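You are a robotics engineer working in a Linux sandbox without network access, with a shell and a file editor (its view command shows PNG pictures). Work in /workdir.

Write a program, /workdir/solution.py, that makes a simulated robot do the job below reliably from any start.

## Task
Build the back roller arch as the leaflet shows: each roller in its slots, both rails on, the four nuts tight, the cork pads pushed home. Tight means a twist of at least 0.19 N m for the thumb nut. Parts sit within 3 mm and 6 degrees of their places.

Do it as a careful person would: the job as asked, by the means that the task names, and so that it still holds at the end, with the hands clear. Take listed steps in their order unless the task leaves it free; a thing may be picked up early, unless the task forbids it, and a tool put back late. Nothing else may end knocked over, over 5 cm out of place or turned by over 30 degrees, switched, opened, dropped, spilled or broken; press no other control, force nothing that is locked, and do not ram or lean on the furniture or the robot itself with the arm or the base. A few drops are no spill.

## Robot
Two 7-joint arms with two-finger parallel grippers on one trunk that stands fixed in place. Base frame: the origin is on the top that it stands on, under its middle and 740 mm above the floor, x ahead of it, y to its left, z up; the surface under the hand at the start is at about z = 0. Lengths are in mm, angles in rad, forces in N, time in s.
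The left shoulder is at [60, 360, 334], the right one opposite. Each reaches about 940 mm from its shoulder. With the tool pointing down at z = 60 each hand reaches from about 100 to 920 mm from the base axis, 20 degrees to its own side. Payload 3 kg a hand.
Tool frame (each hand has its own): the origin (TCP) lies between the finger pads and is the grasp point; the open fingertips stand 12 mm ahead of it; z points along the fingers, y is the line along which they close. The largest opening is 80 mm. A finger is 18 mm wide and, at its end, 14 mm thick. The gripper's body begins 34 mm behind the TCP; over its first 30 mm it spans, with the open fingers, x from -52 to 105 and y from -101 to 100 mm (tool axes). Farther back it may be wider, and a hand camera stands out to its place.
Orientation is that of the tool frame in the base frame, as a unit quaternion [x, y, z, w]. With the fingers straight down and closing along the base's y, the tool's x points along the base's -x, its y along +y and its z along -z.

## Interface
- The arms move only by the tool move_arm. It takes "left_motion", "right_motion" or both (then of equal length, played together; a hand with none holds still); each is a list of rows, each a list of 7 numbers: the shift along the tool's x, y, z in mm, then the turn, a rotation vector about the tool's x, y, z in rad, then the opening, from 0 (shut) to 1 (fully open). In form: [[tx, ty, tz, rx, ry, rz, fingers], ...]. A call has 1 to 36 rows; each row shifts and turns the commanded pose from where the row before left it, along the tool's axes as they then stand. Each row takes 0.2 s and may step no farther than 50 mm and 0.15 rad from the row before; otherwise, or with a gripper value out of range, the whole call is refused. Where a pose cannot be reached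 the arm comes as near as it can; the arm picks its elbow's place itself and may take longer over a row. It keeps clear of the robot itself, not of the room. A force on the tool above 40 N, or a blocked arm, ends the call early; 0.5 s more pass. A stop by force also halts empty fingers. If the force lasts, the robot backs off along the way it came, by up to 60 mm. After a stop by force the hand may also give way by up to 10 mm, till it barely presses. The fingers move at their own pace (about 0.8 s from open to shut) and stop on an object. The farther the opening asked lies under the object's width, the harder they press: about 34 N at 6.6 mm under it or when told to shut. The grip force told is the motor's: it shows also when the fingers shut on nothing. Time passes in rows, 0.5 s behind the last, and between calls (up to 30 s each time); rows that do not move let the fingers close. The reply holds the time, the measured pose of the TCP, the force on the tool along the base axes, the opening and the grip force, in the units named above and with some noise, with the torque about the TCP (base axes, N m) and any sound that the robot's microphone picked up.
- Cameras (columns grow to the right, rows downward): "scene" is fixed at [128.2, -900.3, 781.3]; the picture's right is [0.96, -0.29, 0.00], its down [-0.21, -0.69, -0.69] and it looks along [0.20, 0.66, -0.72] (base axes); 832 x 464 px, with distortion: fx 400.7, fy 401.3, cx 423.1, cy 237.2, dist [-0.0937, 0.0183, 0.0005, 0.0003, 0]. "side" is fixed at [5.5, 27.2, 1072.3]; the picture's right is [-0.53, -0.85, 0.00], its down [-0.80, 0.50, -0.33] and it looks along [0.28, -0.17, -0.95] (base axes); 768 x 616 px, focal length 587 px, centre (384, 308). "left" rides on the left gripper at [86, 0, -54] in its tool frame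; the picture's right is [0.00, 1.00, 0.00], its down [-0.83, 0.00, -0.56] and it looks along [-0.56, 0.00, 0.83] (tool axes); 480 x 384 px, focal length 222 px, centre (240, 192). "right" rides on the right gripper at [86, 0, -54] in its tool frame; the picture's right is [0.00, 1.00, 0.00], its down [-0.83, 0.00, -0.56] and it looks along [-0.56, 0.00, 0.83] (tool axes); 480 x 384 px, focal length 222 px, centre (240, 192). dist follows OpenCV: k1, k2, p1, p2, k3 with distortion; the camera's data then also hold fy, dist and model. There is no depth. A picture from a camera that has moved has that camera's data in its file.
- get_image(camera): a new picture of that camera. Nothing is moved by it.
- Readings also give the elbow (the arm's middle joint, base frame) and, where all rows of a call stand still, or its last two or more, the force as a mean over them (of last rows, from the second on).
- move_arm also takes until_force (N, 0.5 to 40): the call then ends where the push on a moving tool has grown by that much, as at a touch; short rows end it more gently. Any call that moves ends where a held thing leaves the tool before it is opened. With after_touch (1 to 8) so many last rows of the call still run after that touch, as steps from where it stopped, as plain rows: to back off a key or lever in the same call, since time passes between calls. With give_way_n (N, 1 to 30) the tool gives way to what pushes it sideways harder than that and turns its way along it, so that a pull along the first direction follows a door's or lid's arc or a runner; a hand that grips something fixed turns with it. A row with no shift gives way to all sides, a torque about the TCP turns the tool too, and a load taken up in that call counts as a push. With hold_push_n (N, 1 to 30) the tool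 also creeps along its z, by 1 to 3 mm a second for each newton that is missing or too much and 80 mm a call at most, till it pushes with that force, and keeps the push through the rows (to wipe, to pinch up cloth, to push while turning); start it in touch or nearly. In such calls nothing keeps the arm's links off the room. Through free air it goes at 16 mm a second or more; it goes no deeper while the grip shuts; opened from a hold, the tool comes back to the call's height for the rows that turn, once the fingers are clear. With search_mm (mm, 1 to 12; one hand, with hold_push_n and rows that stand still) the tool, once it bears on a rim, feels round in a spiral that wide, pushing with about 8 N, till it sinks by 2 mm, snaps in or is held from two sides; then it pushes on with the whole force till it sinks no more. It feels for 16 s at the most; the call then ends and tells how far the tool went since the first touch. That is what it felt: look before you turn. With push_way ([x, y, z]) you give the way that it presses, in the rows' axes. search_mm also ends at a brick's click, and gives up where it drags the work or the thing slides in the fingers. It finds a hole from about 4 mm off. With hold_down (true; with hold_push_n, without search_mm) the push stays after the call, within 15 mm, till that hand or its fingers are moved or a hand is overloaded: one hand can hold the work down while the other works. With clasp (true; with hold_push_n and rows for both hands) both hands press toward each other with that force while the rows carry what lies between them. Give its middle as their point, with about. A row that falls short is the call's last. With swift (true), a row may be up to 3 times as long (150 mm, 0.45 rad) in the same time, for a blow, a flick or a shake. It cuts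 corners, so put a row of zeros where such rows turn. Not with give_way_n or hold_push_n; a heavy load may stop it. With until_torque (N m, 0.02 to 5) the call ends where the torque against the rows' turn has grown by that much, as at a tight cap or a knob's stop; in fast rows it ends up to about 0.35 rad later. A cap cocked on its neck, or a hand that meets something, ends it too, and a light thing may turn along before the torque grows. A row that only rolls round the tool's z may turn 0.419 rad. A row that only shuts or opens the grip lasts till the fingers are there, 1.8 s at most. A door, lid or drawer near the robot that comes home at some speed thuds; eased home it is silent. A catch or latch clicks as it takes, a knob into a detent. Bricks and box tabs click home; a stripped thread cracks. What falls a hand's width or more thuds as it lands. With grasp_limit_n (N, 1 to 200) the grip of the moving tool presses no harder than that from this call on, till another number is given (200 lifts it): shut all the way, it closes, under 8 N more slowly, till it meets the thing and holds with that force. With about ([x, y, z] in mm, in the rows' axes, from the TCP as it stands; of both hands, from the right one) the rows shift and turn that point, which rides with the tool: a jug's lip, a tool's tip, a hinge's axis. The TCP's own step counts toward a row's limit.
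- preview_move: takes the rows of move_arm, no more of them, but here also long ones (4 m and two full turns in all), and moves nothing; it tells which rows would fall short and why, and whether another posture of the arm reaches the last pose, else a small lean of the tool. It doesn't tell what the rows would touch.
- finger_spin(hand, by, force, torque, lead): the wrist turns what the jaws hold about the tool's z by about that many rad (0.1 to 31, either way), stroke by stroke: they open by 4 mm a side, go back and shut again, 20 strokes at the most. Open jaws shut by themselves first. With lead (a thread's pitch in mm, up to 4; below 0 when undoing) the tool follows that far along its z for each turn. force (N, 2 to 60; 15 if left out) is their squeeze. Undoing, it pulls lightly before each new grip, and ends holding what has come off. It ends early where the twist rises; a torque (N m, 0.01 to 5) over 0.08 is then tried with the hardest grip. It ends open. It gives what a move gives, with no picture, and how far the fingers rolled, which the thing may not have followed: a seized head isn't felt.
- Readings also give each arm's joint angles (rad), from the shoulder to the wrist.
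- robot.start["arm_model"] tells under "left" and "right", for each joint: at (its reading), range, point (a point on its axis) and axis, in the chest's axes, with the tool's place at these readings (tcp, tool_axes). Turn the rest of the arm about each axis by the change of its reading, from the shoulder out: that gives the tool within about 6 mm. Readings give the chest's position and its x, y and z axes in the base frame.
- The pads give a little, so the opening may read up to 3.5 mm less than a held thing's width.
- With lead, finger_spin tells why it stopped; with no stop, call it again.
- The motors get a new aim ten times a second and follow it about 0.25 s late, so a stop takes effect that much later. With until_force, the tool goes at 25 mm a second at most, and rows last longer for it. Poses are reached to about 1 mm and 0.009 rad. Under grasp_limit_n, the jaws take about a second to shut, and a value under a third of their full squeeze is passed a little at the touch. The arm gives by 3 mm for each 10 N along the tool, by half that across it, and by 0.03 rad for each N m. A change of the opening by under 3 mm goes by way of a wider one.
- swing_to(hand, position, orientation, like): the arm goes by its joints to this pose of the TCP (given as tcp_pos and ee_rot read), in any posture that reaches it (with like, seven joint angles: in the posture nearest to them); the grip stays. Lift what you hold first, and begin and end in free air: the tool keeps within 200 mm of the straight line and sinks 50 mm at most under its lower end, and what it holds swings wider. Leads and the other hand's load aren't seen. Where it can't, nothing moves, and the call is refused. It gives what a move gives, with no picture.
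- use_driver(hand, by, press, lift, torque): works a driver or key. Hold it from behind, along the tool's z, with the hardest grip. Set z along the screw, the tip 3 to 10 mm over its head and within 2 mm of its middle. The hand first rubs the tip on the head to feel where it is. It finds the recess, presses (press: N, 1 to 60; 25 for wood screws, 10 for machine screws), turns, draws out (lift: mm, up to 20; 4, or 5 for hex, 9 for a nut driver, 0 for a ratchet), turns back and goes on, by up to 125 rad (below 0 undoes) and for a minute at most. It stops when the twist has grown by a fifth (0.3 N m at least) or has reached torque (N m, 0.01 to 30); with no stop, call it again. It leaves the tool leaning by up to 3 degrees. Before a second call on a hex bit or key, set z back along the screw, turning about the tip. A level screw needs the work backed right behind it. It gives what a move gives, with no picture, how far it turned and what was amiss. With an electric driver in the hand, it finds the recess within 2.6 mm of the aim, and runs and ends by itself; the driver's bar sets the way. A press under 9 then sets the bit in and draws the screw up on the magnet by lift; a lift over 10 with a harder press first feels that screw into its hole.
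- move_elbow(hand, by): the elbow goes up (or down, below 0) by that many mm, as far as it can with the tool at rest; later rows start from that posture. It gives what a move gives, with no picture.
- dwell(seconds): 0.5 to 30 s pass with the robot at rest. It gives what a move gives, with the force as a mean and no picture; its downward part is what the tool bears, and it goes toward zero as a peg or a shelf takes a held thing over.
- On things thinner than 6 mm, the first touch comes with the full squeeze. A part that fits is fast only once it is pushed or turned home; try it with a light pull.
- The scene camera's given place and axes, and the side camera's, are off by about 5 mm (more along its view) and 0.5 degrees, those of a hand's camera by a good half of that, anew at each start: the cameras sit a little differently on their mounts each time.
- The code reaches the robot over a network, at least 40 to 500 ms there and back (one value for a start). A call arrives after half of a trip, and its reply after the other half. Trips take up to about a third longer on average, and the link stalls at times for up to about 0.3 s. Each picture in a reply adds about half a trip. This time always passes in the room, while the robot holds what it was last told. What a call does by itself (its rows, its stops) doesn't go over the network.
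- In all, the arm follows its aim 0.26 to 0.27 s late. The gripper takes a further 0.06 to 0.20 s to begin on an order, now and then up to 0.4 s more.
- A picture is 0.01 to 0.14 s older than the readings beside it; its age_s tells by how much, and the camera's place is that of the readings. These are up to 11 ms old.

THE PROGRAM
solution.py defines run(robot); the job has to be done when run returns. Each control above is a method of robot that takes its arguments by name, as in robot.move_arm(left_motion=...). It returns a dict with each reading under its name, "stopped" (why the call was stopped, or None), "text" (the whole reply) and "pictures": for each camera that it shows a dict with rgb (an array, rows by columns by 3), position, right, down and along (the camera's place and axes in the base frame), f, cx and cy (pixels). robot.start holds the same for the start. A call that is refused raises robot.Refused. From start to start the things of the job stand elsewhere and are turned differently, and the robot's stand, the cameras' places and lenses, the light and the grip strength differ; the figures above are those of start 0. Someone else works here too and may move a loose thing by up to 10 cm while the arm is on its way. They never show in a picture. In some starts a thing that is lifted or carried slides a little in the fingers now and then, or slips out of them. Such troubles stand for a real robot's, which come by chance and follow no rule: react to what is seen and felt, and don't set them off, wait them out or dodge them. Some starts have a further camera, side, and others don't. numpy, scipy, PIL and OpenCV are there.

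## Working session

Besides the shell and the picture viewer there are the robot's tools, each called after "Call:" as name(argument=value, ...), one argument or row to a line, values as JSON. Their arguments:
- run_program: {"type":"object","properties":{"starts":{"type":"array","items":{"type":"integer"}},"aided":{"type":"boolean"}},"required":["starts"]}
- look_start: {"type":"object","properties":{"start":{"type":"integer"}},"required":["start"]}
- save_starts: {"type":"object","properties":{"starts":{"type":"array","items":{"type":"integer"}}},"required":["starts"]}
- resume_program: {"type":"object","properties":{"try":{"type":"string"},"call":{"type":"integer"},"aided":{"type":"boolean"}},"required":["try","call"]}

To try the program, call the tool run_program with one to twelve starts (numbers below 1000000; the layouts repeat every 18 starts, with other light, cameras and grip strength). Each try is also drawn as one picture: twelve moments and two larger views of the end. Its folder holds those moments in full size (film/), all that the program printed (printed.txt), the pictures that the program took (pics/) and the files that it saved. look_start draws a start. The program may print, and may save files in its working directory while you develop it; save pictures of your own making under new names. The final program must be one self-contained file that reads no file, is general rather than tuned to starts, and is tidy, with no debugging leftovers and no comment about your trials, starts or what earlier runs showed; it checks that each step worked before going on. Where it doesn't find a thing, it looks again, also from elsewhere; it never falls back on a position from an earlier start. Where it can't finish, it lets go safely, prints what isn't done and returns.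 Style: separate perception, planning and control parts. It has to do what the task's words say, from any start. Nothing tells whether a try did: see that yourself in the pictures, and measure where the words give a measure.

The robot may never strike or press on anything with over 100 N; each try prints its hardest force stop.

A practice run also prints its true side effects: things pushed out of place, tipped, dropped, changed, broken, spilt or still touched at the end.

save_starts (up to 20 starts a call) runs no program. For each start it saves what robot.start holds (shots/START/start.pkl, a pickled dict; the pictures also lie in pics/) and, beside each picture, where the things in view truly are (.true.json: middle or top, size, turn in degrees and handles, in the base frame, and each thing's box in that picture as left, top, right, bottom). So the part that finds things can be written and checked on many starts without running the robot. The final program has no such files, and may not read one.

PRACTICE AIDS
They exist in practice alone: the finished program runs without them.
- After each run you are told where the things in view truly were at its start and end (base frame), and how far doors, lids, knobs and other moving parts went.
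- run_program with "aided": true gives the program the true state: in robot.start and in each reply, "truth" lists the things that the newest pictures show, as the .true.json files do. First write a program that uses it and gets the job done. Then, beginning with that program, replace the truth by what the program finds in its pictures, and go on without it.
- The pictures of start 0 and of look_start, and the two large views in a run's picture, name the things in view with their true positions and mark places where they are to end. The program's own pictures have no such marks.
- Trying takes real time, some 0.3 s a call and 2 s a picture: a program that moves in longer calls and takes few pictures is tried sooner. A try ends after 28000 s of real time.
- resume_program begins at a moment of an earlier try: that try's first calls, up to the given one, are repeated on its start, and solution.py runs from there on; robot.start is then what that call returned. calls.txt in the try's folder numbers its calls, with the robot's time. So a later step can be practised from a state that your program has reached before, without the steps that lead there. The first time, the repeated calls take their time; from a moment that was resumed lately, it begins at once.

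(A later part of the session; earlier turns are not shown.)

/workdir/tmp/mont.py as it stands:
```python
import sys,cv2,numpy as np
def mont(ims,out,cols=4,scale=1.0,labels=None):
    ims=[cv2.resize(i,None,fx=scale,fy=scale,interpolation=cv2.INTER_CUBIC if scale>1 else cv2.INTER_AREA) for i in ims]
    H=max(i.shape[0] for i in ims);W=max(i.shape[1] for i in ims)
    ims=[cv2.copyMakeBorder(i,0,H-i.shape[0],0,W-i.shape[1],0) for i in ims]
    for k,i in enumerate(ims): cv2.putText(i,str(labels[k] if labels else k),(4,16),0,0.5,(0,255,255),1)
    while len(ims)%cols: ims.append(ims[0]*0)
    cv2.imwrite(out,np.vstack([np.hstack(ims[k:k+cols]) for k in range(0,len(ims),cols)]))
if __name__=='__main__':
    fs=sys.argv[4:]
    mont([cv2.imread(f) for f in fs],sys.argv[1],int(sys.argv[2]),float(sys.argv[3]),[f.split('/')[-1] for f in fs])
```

Call:
run_program(
  starts=[273,274,275,276,277,278,279,280,281,282,283,284],
)

```text
start 273: the program ran to its end; ended at 1389 s after 861 calls; force stops 0; side effects: none; picture: runs/047_start273/film.png
truly, at the start (base frame, mm): arch frame middle [326.0, -182.0, 37.0], turned -89.0 degrees; smooth roller middle [356.0, 134.0, 18.0], turned -169.0 degrees; ridged roller middle [286.0, 237.0, 18.0], turned -4.0 degrees; ball roller middle [270.0, -404.0, 24.0], turned -90.0 degrees; ridged roller middle [270.0, -460.0, 24.0], turned -90.0 degrees; ball roller middle [182.0, 59.0, 24.0], turned -90.0 degrees; ridged roller middle [270.0, -572.0, 24.0], turned -90.0 degrees; smooth roller middle [334.0, -634.0, 18.0], turned -89.0 degrees; curved rail middle [198.0, -176.0, 26.0], turned -86.0 degrees; cork pad middle [452.0, 49.0, 14.0], turned -86.0 degrees; curved rail middle [471.0, -205.0, 26.0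], turned -93.0 degrees; cork pad middle [465.0, 167.0, 14.0], turned -167.0 degrees; thumb nut middle [423.0, -452.0, 8.0], turned 81.0 degrees; thumb nut middle [589.0, -459.0, 8.0], turned 3.0 degrees; thumb nut middle [416.0, -506.0, 8.0], turned 86.0 degrees; thumb nut middle [598.0, -406.0, 8.0], turned 29.0 degrees
truly, at the end (base frame, mm): arch frame middle [326.0, -183.0, 37.0], turned -90.0 degrees; smooth roller middle [324.0, -63.0, 37.0], turned 91.0 degrees; ridged roller middle [326.0, -183.0, 68.0], turned 91.0 degrees; ball roller middle [327.0, -222.0, 64.0], turned 91.0 degrees; ridged roller middle [327.0, -263.0, 54.0], turned -90.0 degrees; ball roller middle [326.0, -142.0, 64.0], turned 91.0 degrees; ridged roller middle [326.0, -103.0, 54.0], turned -89.0 degrees; smooth roller middle [326.0, -303.0, 37.0], turned -89.0 degrees; curved rail middle [392.0, -183.0, 56.0], turned 91.0 degrees; cork pad middle [327.0, -350.0, 40.0], turned 90.0 degrees; curved rail middle [260.0, -184.0, 56.0], turned -89.0 degrees; cork pad middle [324.0, -16.0, 40.0], turned 90.0 degrees; thumb nut middle [258.0, -18.0, 44.0], turned 42.0 degrees; thumb nut middle [390.0, -16.0, 44.0], turned -47.0 degrees; thumb nut middle [393.0, -348.0, 44.0], turned -20.0 degrees; thumb nut middle [261.0, -350.0, 44.0], turned -72.0 degrees
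The arch is built.

start 274: the program ran to its end; ended at 1530 s after 764 calls; force stops 0; side effects: none; picture: runs/047_start274/film.png
truly, at the start (base frame, mm): arch frame middle [351.0, -95.0, 37.0], turned -94.0 degrees; smooth roller middle [328.0, 261.0, 24.0], turned -85.0 degrees; ridged roller middle [323.0, 316.0, 24.0], turned -85.0 degrees; ball roller middle [295.0, -321.0, 24.0], turned -90.0 degrees; ridged roller middle [295.0, -377.0, 24.0], turned -90.0 degrees; ball roller middle [332.0, 204.0, 24.0], turned -85.0 degrees; ridged roller middle [225.0, -579.0, 18.0], turned 148.0 degrees; smooth roller middle [565.0, -486.0, 18.0], turned -2.0 degrees; curved rail middle [214.0, -67.0, 26.0], turned -86.0 degrees; cork pad middle [455.0, 329.0, 14.0], turned 174.0 degrees; curved rail middle [480.0, -66.0, 26.0], turned -91.0 degrees; cork pad middle [545.0, 297.0, 14.0], turned -36.0 degrees; thumb nut middle [444.0, -406.0, 8.0], turned -94.0 degrees; thumb nut middle [615.0, -352.0, 8.0], turned -27.0 degrees; thumb nut middle [147.0, -267.0, 8.0], turned 87.0 degrees; thumb nut middle [421.0, -343.0, 8.0], turned 108.0 degrees
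truly, at the end (base frame, mm): arch frame middle [350.0, -94.0, 37.0], turned -94.0 degrees; smooth roller middle [341.0, -213.0, 37.0], turned 86.0 degrees; ridged roller middle [350.0, -95.0, 68.0], turned -94.0 degrees; ball roller middle [353.0, -54.0, 64.0], turned 86.0 degrees; ridged roller middle [356.0, -15.0, 54.0], turned -94.0 degrees; ball roller middle [347.0, -133.0, 64.0], turned 86.0 degrees; ridged roller middle [344.0, -174.0, 54.0], turned -94.0 degrees; smooth roller middle [359.0, 25.0, 37.0], turned -94.0 degrees; curved rail middle [283.0, -89.0, 56.0], turned -94.0 degrees; cork pad middle [338.0, -260.0, 40.0], turned -94.0 degrees; curved rail middle [415.0, -99.0, 56.0], turned 86.0 degrees; cork pad middle [362.0, 73.0, 40.0], turned 86.0 degrees; thumb nut middle [403.0, -264.0, 44.0], turned -20.0 degrees; thumb nut middle [296.0, 76.0, 44.0], turned -85.0 degrees; thumb nut middle [272.0, -255.0, 44.0], turned 22.0 degrees; thumb nut middle [428.0, 67.0, 44.0], turned -174.0 degrees
Setback: something has been moved.
Setback: a ridged roller slipped out of the fingers.
The arch is built.

start 275: the program ran to its end; ended at 1942 s after 1017 calls; force stops 1, the hardest at 40 N; side effects: none; picture: runs/047_start275/film.png
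truly, at the start (base frame, mm): arch frame middle [355.0, -179.0, 37.0], turned -91.0 degrees; smooth roller middle [315.0, 262.0, 18.0], turned 74.0 degrees; ridged roller middle [140.0, 42.0, 18.0], turned -11.0 degrees; ball roller middle [306.0, -413.0, 24.0], turned -95.0 degrees; ridged roller middle [300.0, -469.0, 24.0], turned -95.0 degrees; ball roller middle [547.0, 250.0, 17.0], turned -90.0 degrees; ridged roller middle [396.0, -684.0, 18.0], turned 53.0 degrees; smooth roller middle [295.0, -524.0, 24.0], turned -95.0 degrees; curved rail middle [221.0, -158.0, 26.0], turned -90.0 degrees; cork pad middle [451.0, 80.0, 14.0], turned -106.0 degrees; curved rail middle [489.0, -176.0, 26.0], turned -91.0 degrees; cork pad middle [477.0, 175.0, 14.0], turned -97.0 degrees; thumb nut middle [474.0, -567.0, 8.0], turned -17.0 degrees; thumb nut middle [507.0, -436.0, 8.0], turned 90.0 degrees; thumb nut middle [424.0, -426.0, 8.0], turned 60.0 degrees; thumb nut middle [441.0, -510.0, 8.0], turned -64.0 degrees
truly, at the end (base frame, mm): arch frame middle [355.0, -180.0, 37.0], turned -91.0 degrees; smooth roller middle [357.0, -60.0, 37.0], turned -91.0 degrees; ridged roller middle [357.0, -100.0, 54.0], turned -91.0 degrees; ball roller middle [357.0, -141.0, 64.0], turned -91.0 degrees; ridged roller middle [355.0, -260.0, 54.0], turned -91.0 degrees; ball roller middle [356.0, -220.0, 65.0], turned 89.0 degrees; ridged roller middle [356.0, -180.0, 68.0], turned -91.0 degrees; smooth roller middle [354.0, -300.0, 37.0], turned -91.0 degrees; curved rail middle [290.0, -179.0, 56.0], turned -91.0 degrees; cork pad middle [353.0, -347.0, 40.0], turned 89.0 degrees; curved rail middle [421.0, -182.0, 56.0], turned -91.0 degrees; cork pad middle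 [358.0, -13.0, 40.0], turned 89.0 degrees; thumb nut middle [424.0, -15.0, 44.0], turned 57.0 degrees; thumb nut middle [287.0, -345.0, 44.0], turned 166.0 degrees; thumb nut middle [292.0, -13.0, 44.0], turned 155.0 degrees; thumb nut middle [419.0, -347.0, 44.0], turned 1.0 degrees
Setback: a thumb nut slipped out of the fingers.
Setback: the frame or the part in the fingers has shifted.
Setback: a thumb nut slipped out of the fingers.
Setback: a thumb nut slipped out of the fingers.
Setback: a thumb nut slipped out of the fingers.
The arch is built.

start 276: the program ran to its end; ended at 1641 s after 859 calls; force stops 0; side effects: none; picture: runs/047_start276/film.png
truly, at the start (base frame, mm): arch frame middle [326.0, -287.0, 37.0], turned -89.0 degrees; smooth roller middle [290.0, 40.0, 24.0], turned -90.0 degrees; ridged roller middle [305.0, 130.0, 18.0], turned 138.0 degrees; ball roller middle [289.0, -517.0, 24.0], turned -91.0 degrees; ridged roller middle [288.0, -572.0, 24.0], turned -91.0 degrees; ball roller middle [56.0, -129.0, 17.0], turned 2.0 degrees; ridged roller middle [386.0, -782.0, 18.0], turned -29.0 degrees; smooth roller middle [288.0, -628.0, 24.0], turned -91.0 degrees; curved rail middle [195.0, -276.0, 26.0], turned -82.0 degrees; cork pad middle [435.0, -36.0, 14.0], turned 119.0 degrees; curved rail middle [432.0, -315.0, 26.0], turned -91.0 degrees; cork pad middle [589.0, 91.0, 14.0], turned -87.0 degrees; thumb nut middle [492.0, -613.0, 8.0], turned -161.0 degrees; thumb nut middle [111.0, -488.0, 8.0], turned 74.0 degrees; thumb nut middle [491.0, -550.0, 8.0], turned 40.0 degrees; thumb nut middle [438.0, -633.0, 8.0], turned -13.0 degrees
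truly, at the end (base frame, mm): arch frame middle [324.0, -288.0, 37.0], turned -89.0 degrees; smooth roller middle [323.0, -168.0, 37.0], turned -89.0 degrees; ridged roller middle [324.0, -288.0, 68.0], turned -89.0 degrees; ball roller middle [325.0, -328.0, 64.0], turned -89.0 degrees; ridged roller middle [326.0, -368.0, 54.0], turned -89.0 degrees; ball roller middle [324.0, -247.0, 64.0], turned 91.0 degrees; ridged roller middle [323.0, -208.0, 54.0], turned 91.0 degrees; smooth roller middle [326.0, -408.0, 37.0], turned -89.0 degrees; curved rail middle [390.0, -287.0, 56.0], turned -89.0 degrees; cork pad middle [322.0, -121.0, 40.0], turned 91.0 degrees; curved rail middle [259.0, -289.0, 56.0], turned -89.0 degrees; cork pad middle [326.0, -455.0, 40.0], turned -89.0 degrees; thumb nut middle [392.0, -453.0, 44.0], turned 103.0 degrees; thumb nut middle [260.0, -455.0, 44.0], turned -14.0 degrees; thumb nut middle [389.0, -121.0, 44.0], turned 96.0 degrees; thumb nut middle [257.0, -123.0, 44.0], turned 87.0 degrees
Setback: something has been moved.
The arch is built.

start 277: the program ran to its end; ended at 1451 s after 736 calls; force stops 0; side effects: none; picture: runs/047_start277/film.png
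truly, at the start (base frame, mm): arch frame middle [350.0, -174.0, 37.0], turned -89.0 degrees; smooth roller middle [290.0, 108.0, 24.0], turned -87.0 degrees; ridged roller middle [287.0, 164.0, 24.0], turned -87.0 degrees; ball roller middle [260.0, -411.0, 24.0], turned -83.0 degrees; ridged roller middle [267.0, -466.0, 24.0], turned -83.0 degrees; ball roller middle [294.0, 52.0, 24.0], turned -87.0 degrees; ridged roller middle [305.0, -688.0, 18.0], turned -180.0 degrees; smooth roller middle [501.0, -637.0, 18.0], turned 121.0 degrees; curved rail middle [213.0, -173.0, 26.0], turned -90.0 degrees; cork pad middle [329.0, 249.0, 14.0], turned -133.0 degrees; curved rail middle [465.0, -180.0, 26.0], turned -90.0 degrees; cork pad middle [574.0, 196.0, 14.0], turned -178.0 degrees; thumb nut middle [163.0, -239.0, 8.0], turned 150.0 degrees; thumb nut middle [617.0, -443.0, 8.0], turned -113.0 degrees; thumb nut middle [405.0, -409.0, 8.0], turned -39.0 degrees; thumb nut middle [563.0, -502.0, 8.0], turned -48.0 degrees
truly, at the end (base frame, mm): arch frame middle [349.0, -174.0, 37.0], turned -89.0 degrees; smooth roller middle [352.0, -293.0, 37.0], turned -89.0 degrees; ridged roller middle [348.0, -93.0, 54.0], turned -89.0 degrees; ball roller middle [350.0, -214.0, 64.0], turned -89.0 degrees; ridged roller middle [351.0, -253.0, 54.0], turned -89.0 degrees; ball roller middle [349.0, -134.0, 64.0], turned -89.0 degrees; ridged roller middle [350.0, -174.0, 68.0], turned 91.0 degrees; smooth roller middle [347.0, -54.0, 37.0], turned -89.0 degrees; curved rail middle [283.0, -176.0, 56.0], turned -89.0 degrees; cork pad middle [352.0, -341.0, 40.0], turned 91.0 degrees; curved rail middle [415.0, -173.0, 56.0], turned -89.0 degrees; cork pad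 middle [346.0, -7.0, 40.0], turned -89.0 degrees; thumb nut middle [286.0, -341.0, 44.0], turned -8.0 degrees; thumb nut middle [280.0, -9.0, 44.0], turned -10.0 degrees; thumb nut middle [418.0, -339.0, 44.0], turned -76.0 degrees; thumb nut middle [412.0, -7.0, 44.0], turned 17.0 degrees
The arch is built.

start 278: the program ran to its end; ended at 1624 s after 811 calls; force stops 0; side effects: none; picture: runs/047_start278/film.png
truly, at the start (base frame, mm): arch frame middle [350.0, -179.0, 37.0], turned -88.0 degrees; smooth roller middle [285.0, 107.0, 24.0], turned -91.0 degrees; ridged roller middle [286.0, 163.0, 24.0], turned -91.0 degrees; ball roller middle [300.0, -416.0, 24.0], turned -93.0 degrees; ridged roller middle [297.0, -471.0, 24.0], turned -93.0 degrees; ball roller middle [119.0, -154.0, 17.0], turned 9.0 degrees; ridged roller middle [344.0, -673.0, 18.0], turned 120.0 degrees; smooth roller middle [294.0, -527.0, 24.0], turned -93.0 degrees; curved rail middle [231.0, -191.0, 26.0], turned -88.0 degrees; cork pad middle [295.0, 270.0, 14.0], turned 66.0 degrees; curved rail middle [465.0, -180.0, 26.0], turned -90.0 degrees; cork pad middle [474.0, 120.0, 14.0], turned 162.0 degrees; thumb nut middle [638.0, -460.0, 8.0], turned -154.0 degrees; thumb nut middle [559.0, -479.0, 8.0], turned 31.0 degrees; thumb nut middle [495.0, -478.0, 8.0], turned 8.0 degrees; thumb nut middle [430.0, -411.0, 8.0], turned -88.0 degrees
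truly, at the end (base frame, mm): arch frame middle [349.0, -180.0, 37.0], turned -89.0 degrees; smooth roller middle [347.0, -61.0, 37.0], turned 91.0 degrees; ridged roller middle [348.0, -101.0, 54.0], turned 91.0 degrees; ball roller middle [350.0, -221.0, 64.0], turned -89.0 degrees; ridged roller middle [351.0, -260.0, 54.0], turned -89.0 degrees; ball roller middle [348.0, -141.0, 65.0], turned -89.0 degrees; ridged roller middle [350.0, -180.0, 68.0], turned 91.0 degrees; smooth roller middle [353.0, -300.0, 37.0], turned -89.0 degrees; curved rail middle [416.0, -178.0, 56.0], turned 91.0 degrees; cork pad middle [353.0, -347.0, 40.0], turned 91.0 degrees; curved rail middle [283.0, -182.0, 56.0], turned -89.0 degrees; cork pad middle [345.0, -14.0, 40.0], turned -89.0 degrees; thumb nut middle [287.0, -348.0, 44.0], turned 69.0 degrees; thumb nut middle [279.0, -16.0, 44.0], turned 25.0 degrees; thumb nut middle [411.0, -13.0, 44.0], turned 74.0 degrees; thumb nut middle [419.0, -345.0, 44.0], turned 58.0 degrees
The arch is built.

start 279: the program ran to its end; ended at 1625 s after 767 calls; force stops 0; side effects: none; picture: runs/047_start279/film.png
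truly, at the start (base frame, mm): arch frame middle [364.0, -160.0, 37.0], turned -90.0 degrees; smooth roller middle [295.0, 120.0, 24.0], turned -90.0 degrees; ridged roller middle [293.0, 237.0, 18.0], turned -100.0 degrees; ball roller middle [298.0, -407.0, 24.0], turned -92.0 degrees; ridged roller middle [296.0, -462.0, 24.0], turned -92.0 degrees; ball roller middle [295.0, 64.0, 24.0], turned -90.0 degrees; ridged roller middle [248.0, -684.0, 18.0], turned 36.0 degrees; smooth roller middle [294.0, -518.0, 24.0], turned -92.0 degrees; curved rail middle [184.0, -245.0, 26.0], turned -90.0 degrees; cork pad middle [523.0, 75.0, 14.0], turned -88.0 degrees; curved rail middle [473.0, -180.0, 26.0], turned -89.0 degrees; cork pad middle [609.0, 166.0, 14.0], turned -106.0 degrees; thumb nut middle [419.0, -434.0, 8.0], turned -154.0 degrees; thumb nut middle [587.0, -448.0, 8.0], turned 112.0 degrees; thumb nut middle [497.0, -581.0, 8.0], turned 15.0 degrees; thumb nut middle [408.0, -519.0, 8.0], turned 71.0 degrees
truly, at the end (base frame, mm): arch frame middle [364.0, -160.0, 37.0], turned -91.0 degrees; smooth roller middle [365.0, -40.0, 37.0], turned -91.0 degrees; ridged roller middle [365.0, -80.0, 54.0], turned 89.0 degrees; ball roller middle [364.0, -200.0, 64.0], turned -91.0 degrees; ridged roller middle [364.0, -160.0, 68.0], turned -91.0 degrees; ball roller middle [364.0, -120.0, 64.0], turned -91.0 degrees; ridged roller middle [363.0, -240.0, 54.0], turned -91.0 degrees; smooth roller middle [363.0, -280.0, 37.0], turned -90.0 degrees; curved rail middle [298.0, -159.0, 56.0], turned -91.0 degrees; cork pad middle [363.0, -327.0, 40.0], turned 89.0 degrees; curved rail middle [430.0, -160.0, 56.0], turned 89.0 degrees; cork pad middle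 [366.0, 7.0, 40.0], turned 89.0 degrees; thumb nut middle [300.0, 7.0, 44.0], turned -50.0 degrees; thumb nut middle [296.0, -325.0, 44.0], turned -25.0 degrees; thumb nut middle [432.0, 6.0, 44.0], turned 86.0 degrees; thumb nut middle [428.0, -326.0, 44.0], turned 142.0 degrees
Setback: a cork pad slipped out of the fingers.
The arch is built.

start 280: the program ran to its end; ended at 1577 s after 884 calls; force stops 0; side effects: none; picture: runs/047_start280/film.png
truly, at the start (base frame, mm): arch frame middle [328.0, -157.0, 37.0], turned -90.0 degrees; smooth roller middle [303.0, 130.0, 24.0], turned -92.0 degrees; ridged roller middle [330.0, 284.0, 18.0], turned -93.0 degrees; ball roller middle [310.0, -429.0, 24.0], turned -88.0 degrees; ridged roller middle [312.0, -485.0, 24.0], turned -88.0 degrees; ball roller middle [145.0, 26.0, 17.0], turned 177.0 degrees; ridged roller middle [317.0, -597.0, 24.0], turned -88.0 degrees; smooth roller middle [437.0, -679.0, 18.0], turned 83.0 degrees; curved rail middle [220.0, -180.0, 26.0], turned -89.0 degrees; cork pad middle [426.0, 162.0, 14.0], turned -175.0 degrees; curved rail middle [473.0, -182.0, 26.0], turned -90.0 degrees; cork pad middle [551.0, 100.0, 14.0], turned 85.0 degrees; thumb nut middle [617.0, -449.0, 8.0], turned -165.0 degrees; thumb nut middle [84.0, -475.0, 8.0], turned -131.0 degrees; thumb nut middle [418.0, -376.0, 8.0], turned -176.0 degrees; thumb nut middle [461.0, -468.0, 8.0], turned 25.0 degrees
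truly, at the end (base frame, mm): arch frame middle [327.0, -157.0, 37.0], turned -90.0 degrees; smooth roller middle [327.0, -277.0, 37.0], turned 90.0 degrees; ridged roller middle [327.0, -78.0, 54.0], turned -90.0 degrees; ball roller middle [327.0, -117.0, 65.0], turned 90.0 degrees; ridged roller middle [327.0, -237.0, 54.0], turned -90.0 degrees; ball roller middle [327.0, -197.0, 65.0], turned 90.0 degrees; ridged roller middle [327.0, -157.0, 68.0], turned -90.0 degrees; smooth roller middle [327.0, -37.0, 37.0], turned -90.0 degrees; curved rail middle [393.0, -157.0, 56.0], turned 90.0 degrees; cork pad middle [327.0, -324.0, 40.0], turned 90.0 degrees; curved rail middle [262.0, -157.0, 56.0], turned -90.0 degrees; cork pad middle [326.0, 10.0, 40.0], turned -90.0 degrees; thumb nut middle [393.0, -323.0, 44.0], turned -21.0 degrees; thumb nut middle [261.0, -323.0, 44.0], turned -86.0 degrees; thumb nut middle [261.0, 9.0, 44.0], turned 112.0 degrees; thumb nut middle [393.0, 9.0, 44.0], turned 80.0 degrees
Setback: a ball roller slipped out of the fingers.
Setback: something has been moved.
The arch is built.

start 281: the program ran to its end; ended at 1715 s after 913 calls; force stops 0; side effects: none; picture: runs/047_start281/film.png
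truly, at the start (base frame, mm): arch frame middle [356.0, -357.0, 37.0], turned -90.0 degrees; smooth roller middle [326.0, -71.0, 24.0], turned -90.0 degrees; ridged roller middle [326.0, -15.0, 24.0], turned -90.0 degrees; ball roller middle [224.0, -614.0, 24.0], turned -88.0 degrees; ridged roller middle [225.0, -669.0, 24.0], turned -88.0 degrees; ball roller middle [326.0, -128.0, 24.0], turned -90.0 degrees; ridged roller middle [301.0, -885.0, 18.0], turned -77.0 degrees; smooth roller middle [461.0, -736.0, 18.0], turned 2.0 degrees; curved rail middle [189.0, -342.0, 26.0], turned -85.0 degrees; cork pad middle [356.0, 67.0, 14.0], turned -138.0 degrees; curved rail middle [458.0, -430.0, 26.0], turned -90.0 degrees; cork pad middle [517.0, -81.0, 14.0], turned -116.0 degrees; thumb nut middle [388.0, -615.0, 8.0], turned -157.0 degrees; thumb nut middle [405.0, -667.0, 8.0], turned -37.0 degrees; thumb nut middle [163.0, -563.0, 8.0], turned 179.0 degrees; thumb nut middle [617.0, -639.0, 8.0], turned 97.0 degrees
truly, at the end (base frame, mm): arch frame middle [357.0, -356.0, 37.0], turned -90.0 degrees; smooth roller middle [357.0, -237.0, 37.0], turned -90.0 degrees; ridged roller middle [357.0, -356.0, 68.0], turned -90.0 degrees; ball roller middle [356.0, -396.0, 64.0], turned -90.0 degrees; ridged roller middle [356.0, -436.0, 54.0], turned -90.0 degrees; ball roller middle [356.0, -317.0, 64.0], turned -90.0 degrees; ridged roller middle [358.0, -276.0, 54.0], turned 90.0 degrees; smooth roller middle [356.0, -476.0, 37.0], turned 90.0 degrees; curved rail middle [291.0, -355.0, 56.0], turned -90.0 degrees; cork pad middle [358.0, -189.0, 40.0], turned -90.0 degrees; curved rail middle [423.0, -356.0, 56.0], turned -90.0 degrees; cork pad middle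 [356.0, -523.0, 40.0], turned -90.0 degrees; thumb nut middle [424.0, -191.0, 44.0], turned 175.0 degrees; thumb nut middle [422.0, -523.0, 44.0], turned 45.0 degrees; thumb nut middle [290.0, -522.0, 44.0], turned -29.0 degrees; thumb nut middle [292.0, -190.0, 44.0], turned 110.0 degrees
Setback: the frame or the part in the fingers has shifted.
Setback: a cork pad slipped out of the fingers.
The arch is built.

start 282: the program ran to its end; ended at 2143 s after 1044 calls; force stops 0; side effects: none; picture: runs/047_start282/film.png
truly, at the start (base frame, mm): arch frame middle [357.0, -171.0, 37.0], turned -89.0 degrees; smooth roller middle [242.0, 152.0, 24.0], turned -52.0 degrees; ridged roller middle [510.0, 238.0, 18.0], turned 88.0 degrees; ball roller middle [294.0, -401.0, 24.0], turned -90.0 degrees; ridged roller middle [294.0, -456.0, 24.0], turned -90.0 degrees; ball roller middle [276.0, 107.0, 24.0], turned -52.0 degrees; ridged roller middle [194.0, -647.0, 18.0], turned 81.0 degrees; smooth roller middle [294.0, -512.0, 24.0], turned -90.0 degrees; curved rail middle [238.0, -169.0, 26.0], turned -87.0 degrees; cork pad middle [142.0, -138.0, 14.0], turned 177.0 degrees; curved rail middle [484.0, -188.0, 26.0], turned -89.0 degrees; cork pad middle [563.0, 149.0, 14.0], turned 16.0 degrees; thumb nut middle [473.0, -433.0, 8.0], turned -20.0 degrees; thumb nut middle [585.0, -439.0, 8.0], turned -89.0 degrees; thumb nut middle [409.0, -522.0, 8.0], turned 145.0 degrees; thumb nut middle [462.0, -519.0, 8.0], turned -100.0 degrees
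truly, at the end (base frame, mm): arch frame middle [356.0, -172.0, 37.0], turned -89.0 degrees; smooth roller middle [354.0, -52.0, 37.0], turned 91.0 degrees; ridged roller middle [355.0, -92.0, 54.0], turned 91.0 degrees; ball roller middle [356.0, -212.0, 64.0], turned -89.0 degrees; ridged roller middle [356.0, -172.0, 68.0], turned 91.0 degrees; ball roller middle [356.0, -132.0, 65.0], turned -89.0 degrees; ridged roller middle [357.0, -251.0, 54.0], turned 91.0 degrees; smooth roller middle [360.0, -292.0, 37.0], turned -89.0 degrees; curved rail middle [291.0, -173.0, 56.0], turned -89.0 degrees; cork pad middle [353.0, -5.0, 40.0], turned -89.0 degrees; curved rail middle [422.0, -171.0, 56.0], turned 91.0 degrees; cork pad middle [657.0, 158.0, 14.0], turned 22.0 degrees; thumb nut middle [419.0, -5.0, 44.0], turned 40.0 degrees; thumb nut middle [293.0, -339.0, 44.0], turned 103.0 degrees; thumb nut middle [425.0, -337.0, 44.0], turned 35.0 degrees; thumb nut middle [287.0, -7.0, 44.0], turned 1.0 degrees
Setback: something has been moved.
Setback: no way was found to fetch a cork pad.
Setback: no way was found to fetch a cork pad.
Setback: no way was found to fetch a cork pad.
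Setback: no way was found to fetch a cork pad.
Setback: no way was found to fetch a cork pad.
Setback: no way was found to fetch a cork pad.
Setback: no way was found to fetch a cork pad.
Setback: no way was found to fetch a cork pad.
Setback: no way was found to fetch a cork pad.
Setback: no way was found to fetch a cork pad.
Setback: no way was found to fetch a cork pad.
Setback: no way was found to fetch a cork pad.
Not done: 1 x cork pad not built in.

start 283: the program ran to its end; ended at 1613 s after 806 calls; force stops 1, the hardest at 40 N; side effects: none; picture: runs/047_start283/film.png
truly, at the start (base frame, mm): arch frame middle [325.0, -108.0, 37.0], turned -91.0 degrees; smooth roller middle [295.0, 170.0, 24.0], turned -90.0 degrees; ridged roller middle [287.0, 299.0, 18.0], turned -61.0 degrees; ball roller middle [268.0, -361.0, 24.0], turned -88.0 degrees; ridged roller middle [270.0, -416.0, 24.0], turned -88.0 degrees; ball roller middle [295.0, 114.0, 24.0], turned -90.0 degrees; ridged roller middle [356.0, -627.0, 18.0], turned 121.0 degrees; smooth roller middle [272.0, -472.0, 24.0], turned -88.0 degrees; curved rail middle [148.0, -31.0, 26.0], turned -97.0 degrees; cork pad middle [511.0, 125.0, 14.0], turned -85.0 degrees; curved rail middle [451.0, -153.0, 26.0], turned -91.0 degrees; cork pad middle [641.0, 175.0, 14.0], turned 81.0 degrees; thumb nut middle [421.0, -513.0, 8.0], turned 176.0 degrees; thumb nut middle [575.0, -506.0, 8.0], turned -87.0 degrees; thumb nut middle [403.0, -410.0, 8.0], turned 74.0 degrees; thumb nut middle [396.0, -355.0, 8.0], turned -178.0 degrees
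truly, at the end (base frame, mm): arch frame middle [325.0, -108.0, 37.0], turned -91.0 degrees; smooth roller middle [327.0, 11.0, 37.0], turned -91.0 degrees; ridged roller middle [326.0, -28.0, 54.0], turned 89.0 degrees; ball roller middle [326.0, -69.0, 64.0], turned -91.0 degrees; ridged roller middle [325.0, -108.0, 68.0], turned -91.0 degrees; ball roller middle [325.0, -149.0, 64.0], turned -91.0 degrees; ridged roller middle [324.0, -188.0, 54.0], turned -91.0 degrees; smooth roller middle [324.0, -228.0, 37.0], turned -91.0 degrees; curved rail middle [391.0, -109.0, 56.0], turned -91.0 degrees; cork pad middle [323.0, -276.0, 40.0], turned -91.0 degrees; curved rail middle [259.0, -108.0, 56.0], turned -91.0 degrees; cork pad middle [327.0, 58.0, 40.0], turned -91.0 degrees; thumb nut middle [393.0, 57.0, 44.0], turned -119.0 degrees; thumb nut middle [389.0, -275.0, 44.0], turned -28.0 degrees; thumb nut middle [261.0, 58.0, 44.0], turned 34.0 degrees; thumb nut middle [257.0, -274.0, 44.0], turned -67.0 degrees
Setback: a smooth roller would not go onto its seat.
Setback: the frame or the part in the fingers has shifted.
The arch is built.

start 284: the program ran to its end; ended at 1608 s after 794 calls; force stops 0; side effects: none; picture: runs/047_start284/film.png
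truly, at the start (base frame, mm): arch frame middle [310.0, -180.0, 37.0], turned -79.0 degrees; smooth roller middle [401.0, 253.0, 18.0], turned -95.0 degrees; ridged roller middle [141.0, 153.0, 18.0], turned -17.0 degrees; ball roller middle [290.0, -420.0, 24.0], turned -90.0 degrees; ridged roller middle [290.0, -476.0, 24.0], turned -90.0 degrees; ball roller middle [295.0, 64.0, 24.0], turned -90.0 degrees; ridged roller middle [359.0, -657.0, 18.0], turned -113.0 degrees; smooth roller middle [291.0, -532.0, 24.0], turned -90.0 degrees; curved rail middle [140.0, -137.0, 26.0], turned -85.0 degrees; cork pad middle [462.0, 132.0, 14.0], turned -2.0 degrees; curved rail middle [451.0, -146.0, 26.0], turned -88.0 degrees; cork pad middle [568.0, 139.0, 14.0], turned -160.0 degrees; thumb nut middle [447.0, -565.0, 8.0], turned 138.0 degrees; thumb nut middle [402.0, -466.0, 8.0], turned -52.0 degrees; thumb nut middle [462.0, -434.0, 8.0], turned 163.0 degrees; thumb nut middle [494.0, -495.0, 8.0], turned -79.0 degrees
truly, at the end (base frame, mm): arch frame middle [310.0, -180.0, 37.0], turned -80.0 degrees; smooth roller middle [332.0, -298.0, 37.0], turned 100.0 degrees; ridged roller middle [310.0, -180.0, 68.0], turned -79.0 degrees; ball roller middle [318.0, -220.0, 64.0], turned -79.0 degrees; ridged roller middle [325.0, -258.0, 54.0], turned -79.0 degrees; ball roller middle [303.0, -141.0, 64.0], turned 101.0 degrees; ridged roller middle [295.0, -102.0, 54.0], turned -79.0 degrees; smooth roller middle [288.0, -63.0, 37.0], turned 101.0 degrees; curved rail middle [245.0, -193.0, 56.0], turned -80.0 degrees; cork pad middle [340.0, -345.0, 40.0], turned -80.0 degrees; curved rail middle [375.0, -169.0, 56.0], turned -79.0 degrees; cork pad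 middle [279.0, -16.0, 40.0], turned 100.0 degrees; thumb nut middle [275.0, -356.0, 44.0], turned 44.0 degrees; thumb nut middle [215.0, -29.0, 44.0], turned 58.0 degrees; thumb nut middle [344.0, -5.0, 44.0], turned -124.0 degrees; thumb nut middle [405.0, -332.0, 44.0], turned -146.0 degrees
Setback: a smooth roller could not be gripped.
Setback: the frame or the part in the fingers has shifted.
The arch is built.
```

View /workdir/runs/047_start282/film.png

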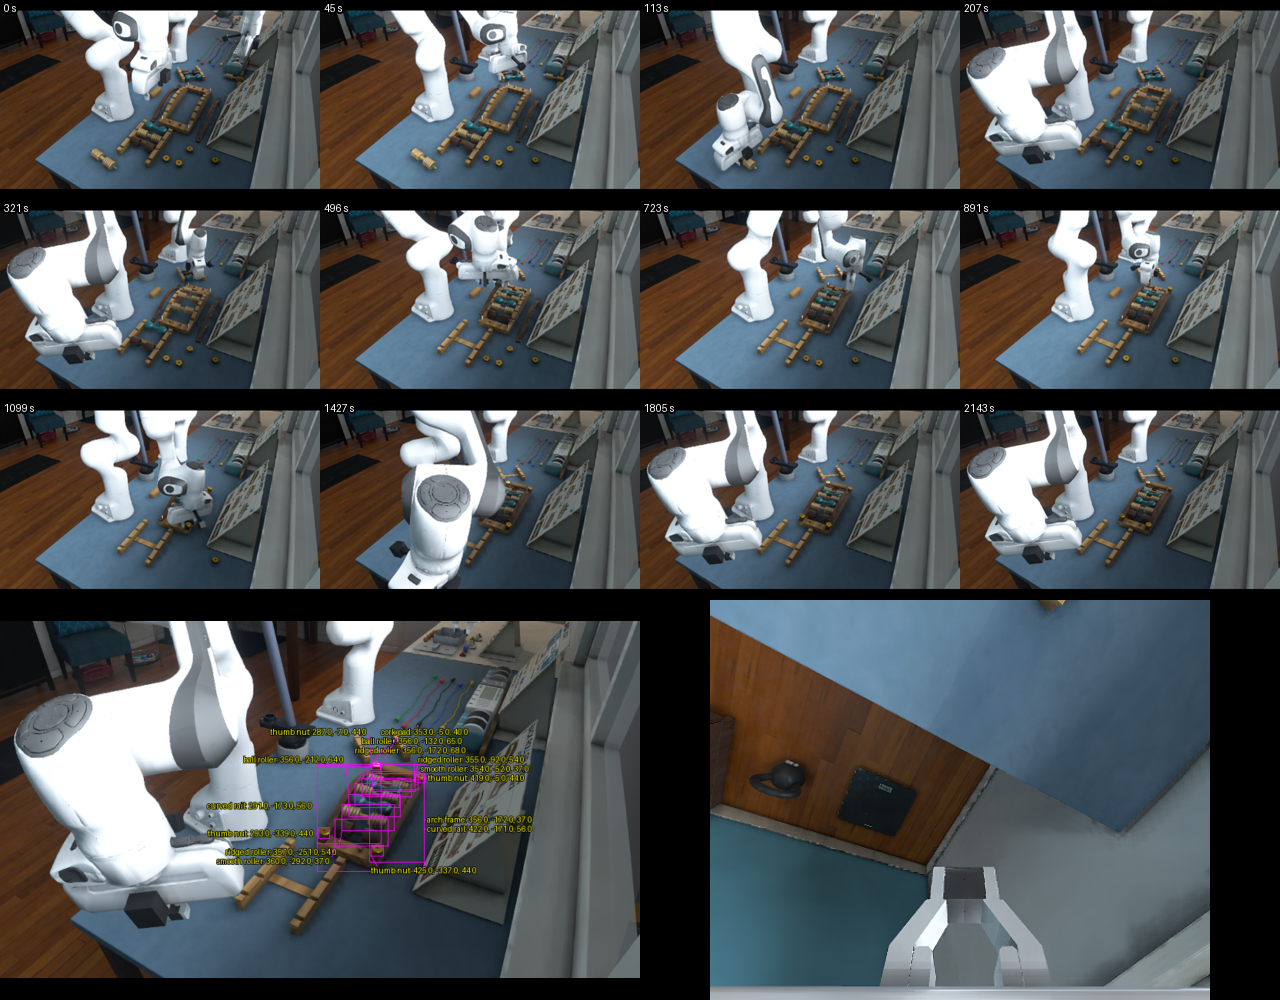

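```bash
cd /workdir; ls runs/047_start282 runs/047_start282/film; ls runs/047_start282/pics | tail -20; cat src/80_job.py
```

```text
runs/047_start282:
calls.txt
film
film.png
pics
printed.txt
solution.py

runs/047_start282/film:
00_0s.png
01_45s.png
02_113s.png
03_207s.png
04_321s.png
05_496s.png
06_723s.png
07_891s.png
08_1099s.png
09_1427s.png
10_1805s.png
11_2143s.png
965_right.json
965_right.png
968_right.json
968_right.png
973_left.json
973_left.png
977_left.json
977_left.png
980_left.json
980_left.png
983_left.json
983_left.png
988_right.json
988_right.png
991_right.json
991_right.png
994_right.json
994_right.png
997_right.json
997_right.png


# ======================================================================================
# The job: the steps in their order
# ======================================================================================

STATIONS = {'left': [(340, 480), (380, 240), (380, 0), (150, 0)],
            'right': [(150, -680), (380, -740), (380, -490), (380, -240)]}
MOST_SETBACKS, MOST_MOVES = 12, 30


class Job:
    """Surveys the table, then fills seat after seat in the leaflet's order, planning anew after each move."""

    def __init__(self, robot):
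        self.scene = Scene()
        self.rig = Rig(robot, self.scene)
        self.fitter = Fitter(self.rig)
        self.in_doubt = False

    def draw_back(self):
        """Takes both hands up and away from whatever may stand at the back of the table."""
        for hand in self.rig.hands.values():
            x, y, z = hand.tool[:3, 3]
            hand.move(pose((min(x, 400), y, max(z, 350)), hand.tool[:3, :3]))

    def sweep_table(self, offset=(0, 0), distance=400):
        views = []
        for side, spots in STATIONS.items():
            self.rig.make_room(side)
            for spot in np.add(spots, offset):
                views += self.rig.look(side, (*spot, 0), distance, slants=(0, 10))
        return views

    def survey(self):
        """Finds the frame, calibrates the cameras on it, and then maps all else."""
        scene, views = self.scene, self.sweep_table()
        if not scene.spot_frame(views):
            views += self.sweep_table((-50, 90), 340)
            if not scene.spot_frame(views):
                raise Setback('the frame was not found')
        for side in SIDES[::-1]:
            self.rig.make_room(side)
            own = []
            for distance in (300, 230, 230):
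                own += self.rig.look(side, scene.frame.middle, distance, own, slants=(15, 30))
            views += own
        calibrate(scene.frame, views, [])
        scene.map_all(views)

    def find(self, kind, views, area=WHOLE_TABLE):
        """Searches the views for a missing thing; True if it is found. A part is then looked at from close by."""
        missing = self.scene.missing(kind)
        if views and kind not in STEPS:
            self.scene.add_upright(kind, views, area)
        elif views:
            for spot in self.scene.traces(kind, views, area):
                close = self.rig.look_around(spot, 3 * [150 + kind.radius], slants=(25, 45))
                if self.scene.add_stray(kind, close + nearest_views(views, spot, 2), spot):
                    break
        return self.scene.missing(kind) < missing

    def search_for(self, body, check_neighbours):
        """Looks for a lost thing around its last place; True if it is found. What lies near may have moved too."""
        scene, views, spot = self.scene, [], body.middle * (1, 1, 0)
        if body is scene.frame:
            return scene.find_frame_again(self.rig.look_around(spot, (330, 330)))
        for distances in ((260, 260), (340, 340)):
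            if scene.missing(body.kind):
                views = self.rig.look_around(spot, distances, views)
                if check_neighbours:
                    scene.check([near for near in scene.others(scene.frame) if length(near.middle - spot) < 150], views)
                if self.find(body.kind, views, area_around(spot, 200 + body.kind.radius)):
                    return True
        return not scene.missing(body.kind)

    def search_lost(self):
        first = list(self.scene.lost)
        while self.scene.lost:
            body = self.scene.lost.pop(np.argmax([body.kind in STEPS for body in self.scene.lost]))
            self.in_doubt |= not self.search_for(body, body in first)

    def look_again(self):
        """Goes over the whole table once more, from other viewpoints, for all that may have moved."""
        scene = self.scene
        views = self.sweep_table(self.rig.random.uniform(-90, 90, 2), 340)
        if not scene.remeasure(scene.frame, views):
            scene.find_frame_again(views)
        scene.check(scene.others(scene.frame), views)
        self.search_lost()
        for kind in scene.COUNTS:
            while scene.missing(kind) and self.find(kind, views):
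                pass
        scene.sort_out(views)
        self.in_doubt = False

    def next_move(self):
        """Brings the scene up to date and plans one move towards the next part's seat."""
        scene, arms, failures = self.scene, self.rig.arms, self.fitter.failures
        if self.rig.load:
            return plan_onward(scene, arms, failures, self.rig.load)
        self.search_lost()
        kind = scene.next_kind()
        if self.in_doubt or not scene.loose(kind):
            self.look_again()
        if not scene.loose(kind):
            raise Setback(f'a {kind.name} was not found')
        return plan_move(scene, arms, failures, kind)

    def advance(self):
        """Makes one move."""
        if not self.scene.room:
            self.draw_back()
            self.survey()
        plan = self.next_move()
        note_plan(self, plan)  # dev
        if plan:
            self.fitter.carry_out(plan)
        elif self.rig.load:
            self.scene.lose(self.rig.load.body)
            self.fitter.give_up_load()
        else:
            self.in_doubt = True
            raise Setback(f'no way was found to fetch a {self.scene.next_kind().name}')

    def open_seats(self):
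        return {kind: len(seats) for kind in STEPS if (seats := self.scene.free_seats(kind))}

    def fill_seat(self):
        """Makes moves until one more part is built in; False if that seems hopeless."""
        before, setbacks = self.open_seats(), 0
        for _ in range(MOST_MOVES):
            try:
                self.advance()
            except Setback as setback:
                note('SETBACK', setback)  # dev
                print(f'Setback: {setback}.')
                setbacks += 1
                self.in_doubt |= isinstance(setback, Bump) or setbacks % 4 == 0
            if self.open_seats() != before or setbacks == MOST_SETBACKS:
                break
        return self.open_seats() != before

    def finish(self):
        """Empties the hands and takes them clear."""
        if self.rig.load:
            self.fitter.give_up_load()
        for side in 2 * SIDES:
            with suppress(Setback):
                self.rig.park(side)

    def report(self):
        undone = [f'{count} x {kind.name} not built in' for kind, count in self.open_seats().items()]
        if self.fitter.slack_nuts:
            undone.append(f'{self.fitter.slack_nuts} x {NUT.name} down, but not shown to be tight')
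        return 'Not done: ' + ', '.join(undone) + '.' if undone else 'The arch is built.'


def run(robot):
    job = Job(robot)
    try:
        while job.open_seats() and job.fill_seat():
            pass
    finally:
        job.finish()
        print(job.report())
```

```bash
cd /workdir && cat dev/pics.py; cat dev/lib.py; ls runs/047_start282/pics/*left.png | wc -l; cat dev/mkresume.py
```

```text
from lib import *
T=trace(sys.argv[1]);cs=[int(a) for a in sys.argv[2:]];sh=shots(T);ims=[];lab=[]
for c in cs:
    s,p,l,i=min(sh,key=lambda x:abs(x[3]-c));ims.append(p['rgb'][...,::-1].copy());lab.append(s[0]+str(i))
mont(ims,'/workdir/tmp/m.png',min(3,len(ims)) if len(ims)!=4 else 2,1.0 if len(ims)>2 else 1.4,lab)
import os
os.environ['OMP_NUM_THREADS']='1';os.environ['OPENBLAS_NUM_THREADS']='1'
import glob,sys,pickle,time,json
sys.path.insert(0,'/workdir/tmp')
from mont import mont
for _f in sorted(glob.glob('/workdir/src/*.py')): exec(compile(open(_f).read(),_f,'exec'))
np.set_printoptions(precision=2,suppress=True,linewidth=170)
VERBOSE=[False]
def _fmt(a):
    if isinstance(a, np.ndarray) and a.shape == (4, 4):
        return '<%.1f %.1f %.1f|%.1f %.1f %.1f>' % (*a[:3, 3], *Rotation.from_matrix(a[:3, :3] @ (DOWN[:3, :3] if a[2, 2] < -0.2 else np.eye(3))).as_euler('ZYX', degrees=True))
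    if isinstance(a, Body): return a.kind.name + _fmt(a.pose)
    if isinstance(a, (float, np.floating)): return '%.2f' % a
    if isinstance(a, (list, tuple)): return '[' + ' '.join(map(_fmt, a)) + ']'
    return str(a)
def note(*a):
    if VERBOSE[0]: print(*map(_fmt,a))
exec(open('/workdir/dev/trace.py').read().split('_TK =')[1].split('def note_plan')[0].join(['_TK =','']))
def pr(*a): print(*map(_fmt,a),flush=True)
def trace(run):
    out=[];f=open(glob.glob(f'/workdir/runs/{run}/trace.pkl')[0],'rb')
    while True:
        try: out.append(pickle.load(f))
        except Exception: return out
OTHER=dict(left='right',right='left')
TRUEKIND={'arch frame':FRAME,'smooth roller':SMOOTH,'ridged roller':RIDGED,'ball roller':BALL,'curved rail':RAIL,'cork pad':PAD,'thumb nut':NUT}
def truebody(t):
    k=TRUEKIND[t['name']];T=turn(z=t['yaw']+(90 if k in ROLLERS or k is PAD else 0));T[:3,3]=t['centre']-k.middle
    return Body(k,T)
def truths(T):
    d={}
    for n,k,r in T:
        if isinstance(r,dict):
            for t in r.get('truth',[]):
                if t['name'] in TRUEKIND: d[t['name'],tuple(np.round(np.array(t['centre'])/1))]=truebody(t)
    return list(d.values())
def shots(T):
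    out=[];last=T[0][2]
    for i,(n,k,r) in enumerate(T):
        if n=='get_image' and k['camera'] in SIDES:
            p=dict(r['pictures'][k['camera']]);p['rgb']=cv2.imdecode(p['rgb'],1);out.append((k['camera'],p,last,i))
        elif isinstance(r,dict) and 'left_tcp_pos' in r: last=r
    return out
SURVEYS=sorted([d.split('/')[-1] for d in glob.glob('/workdir/runs/009*')+glob.glob('/workdir/runs/01[01]_*')],key=lambda s:int(s.split('start')[1])%18)
def mkviews(T,cams=None):
    st=T[0][2];arms={s:Arm(st['arm_model'][s],st['chest position']) for s in SIDES};cams=cams or {s:Camera() for s in SIDES};V=[]
    for s,p,last,i in shots(T):
        o=OTHER[s];A=arms[s]
        balls=np.vstack([POLE,A.base,arms[o].base,arms[o].balls(last[o+'_joint angles']),A.balls(last[s+'_joint angles'])[A.part_of_ball<5]])
        v=View(cams[s],p,last[s+'_tcp_pos'],last[s+'_finger_gap'],balls);v.call=i;v.side=s;v.truth=T[i][2].get('truth');V.append(v)
    return V,cams,arms
def overlay(v,bodies,sc=2):
    im=cv2.resize(v.image[...,::-1].astype(np.uint8),None,fx=sc,fy=sc,interpolation=cv2.INTER_CUBIC)
    for b in bodies:
        some=outline(b,v,[o for o in bodies if o is not b])
        if len(some)<1: continue
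        m=match_edges(b,v,some,1.5)
        for q,d,w in zip(v.project(m.points),m.offsets,m.weights):
            cv2.circle(im,tuple((((q+.5)*sc-.5)*16).round().astype(int)),8,(0,255,0) if w>0.2 and abs(d)<0.6 else (0,0,255),-1,16,4)
    return im
cv2.setNumThreads(1)
KIND={k.name:k for k in (FRAME,*ROLLERS,RAIL,NUT,PAD,*RACKS,LEAFLET)}
def _lee(room):
    room.leeway=6*ndimage.distance_transform_edt(room.beyond|room.on_table&(room.heights==0))
def loadscene(i):
    B,room,arms=pickle.load(open(f'/workdir/tmp/scene{i}.pkl','rb'));S=Scene();S.bodies=[Body(KIND[n],p) for n,p in B];S.frame=S.bodies[0];S.room=room;vars(room).pop('cloud',None);vars(room).setdefault('beyond',room.grid[...,0]>735)
    _lee(room);return S,arms
def topview(S,sc=0.33,extra=()):
    r=S.room;im=np.zeros(r.heights.shape+(3,),np.uint8);im[r.bare]=(90,60,40)
    col=cv2.applyColorMap(np.uint8(np.clip(r.heights,0,255)),cv2.COLORMAP_JET);im[r.heights>0]=col[r.heights>0]
    im=cv2.resize(im,None,fx=6*sc,fy=6*sc,interpolation=cv2.INTER_NEAREST)
    for P,c in [(b.cloud,(255,255,255)) for b in S.bodies]+[(e,(0,255,0)) for e in extra]:
        q=np.clip(((P[:,:2]-r.grid[0,0]+3)*sc).astype(int),0,np.array(im.shape[:2])-1);im[q[:,0],q[:,1]]=c
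    return np.ascontiguousarray(im[::-1,::-1])
def scene_at(run,call):
    f=open(glob.glob(f'/workdir/runs/{run}/scenes.pkl')[0],'rb');room=Room.__new__(Room);vars(room).update(pickle.load(f));last=None
    while True:
        try: x=pickle.load(f)
        except Exception: break
        if x[0]<=call or last is None: last=x
    S=Scene();S.room=room;vars(room).setdefault('beyond',room.grid[...,0]>735)
    _lee(room)
    for n,p,s in last[1]:
        b=Body(KIND[n],p);S.bodies.append(b)
        if s is not None: b.seat=[q for q in STEPS[b.kind] if np.allclose(q,s)][0]
    S.frame=S.bodies[0]
    for s,(m,t) in last[2].items(): S.cameras[s].mount,S.cameras[s].tints=m,list(t)
    return S
def armsof(T):
    st=T[0][2];return {s:Arm(st['arm_model'][s],st['chest position']) for s in SIDES}
def state_at(T,call):
    last=T[0][2]
    for n,k,r in T[:call+1]:
        if isinstance(r,dict) and 'left_tcp_pos' in r: last=r
    return last
def views_of(run,lo,hi,call=None):
    S=scene_at(run,call or lo);T=trace(run)
    T=[(n,k,r) if n!='get_image' or lo<=i<=hi else ('skip',k,'') for i,(n,k,r) in enumerate(T[:hi+1])]
    V,c,arms=mkviews(T,S.cameras);return S,V,arms
def hardcase(a):
    i,L,name=pickle.load(open(a,'rb'));S,arms=loadscene(i);S.bodies=[];K=KIND[name]
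    for n,p,s in L:
        b=Body(KIND[n],p);S.bodies.append(b)
        if s is not None: b.seat=[q for q in STEPS[b.kind] if np.allclose(q,s)][0]
    S.frame=S.bodies[0];return S,arms,K
def show(p):
    if p is None: return 'None'
    return '%s %s %.0f'%(type(p).__name__,p.body.kind.name,p.cost)+(' way %s'%p.way.round() if isinstance(p,Shove) else '')
def jsonviews(run,n=None):
    d=glob.glob(f'/workdir/runs/{run}')[0]+'/pics/';arms=loadscene(0)[1];S=Scene();V=[]
    fs=sorted(glob.glob(d+'*_left.json')+glob.glob(d+'*_right.json'),key=lambda f:int(os.path.basename(f).split('_')[0]))[2:][:n]
    for f in fs:
        j=json.load(open(f));s=f[:-5].split('_')[-1];j['rgb']=cv2.imread(f[:-4]+'png')[...,::-1]
        R=np.column_stack([j['right'],j['down'],j['along']])@CAMERA_MOUNT[:3,:3].T;p=np.array(j['position'])-R@CAMERA_MOUNT[:3,3]
        o=OTHER[s];v=View(S.cameras[s],j,p,80,np.vstack([POLE,arms[s].base,arms[o].base,arms[o].balls(PARKED)]));v.truth=None;v.side=s;V.append(v)
    return S,V,arms
90
# mkresume.py run call : writes tmp/resume.py, restoring the scene as of that call; parts in the air are lost
from lib import *
import base64,zlib
run,call=sys.argv[1],int(sys.argv[2])
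S=scene_at(run,call);st=pickle.load(open(glob.glob(f'/workdir/runs/{run}/trace.pkl')[0],'rb'))[2]
L=lambda a:np.asarray(a).tolist()
data=dict(room={k:L(v) for k,v in vars(S.room).items() if k!='cloud'},bodies=[(b.kind.name,L(b.pose),None if b.seat is None else [i for i,q in enumerate(STEPS[b.kind]) if q is b.seat][0]) for b in S.bodies],cams={s:(L(c.mount),L(c.tints)) for s,c in S.cameras.items()},model=st['arm_model'])
open('../tmp/resume.py','w').write('''

import base64 as _b, zlib as _z, pickle as _p
_D=_p.loads(_z.decompress(_b.b64decode(%r)))
_init=Job.__init__
def _restored(self,robot):
    robot.start=dict(robot.start,arm_model=_D['model']);_init(self,robot);S=self.scene
    S.room=Room.__new__(Room);vars(S.room).update({k:np.array(v) for k,v in _D['room'].items()})
    K={k.name:k for k in [FRAME,*S.COUNTS]}
    for n,p,s in _D['bodies']:
        b=Body(K[n],np.array(p));S.bodies.append(b);b.seat=None if s is None else STEPS[b.kind][s]
    S.frame=S.bodies[0]
    for s,(m,t) in _D['cams'].items(): S.cameras[s].mount,S.cameras[s].tints=np.array(m),list(np.array(t))
    for b in S.bodies[1:]:
        if b.kind in STEPS and b.cloud[:,2].min()>60: S.bodies.remove(b);S.lost.append(b)
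Job.__init__=_restored
'''%base64.b64encode(zlib.compress(pickle.dumps(data,2))))
```

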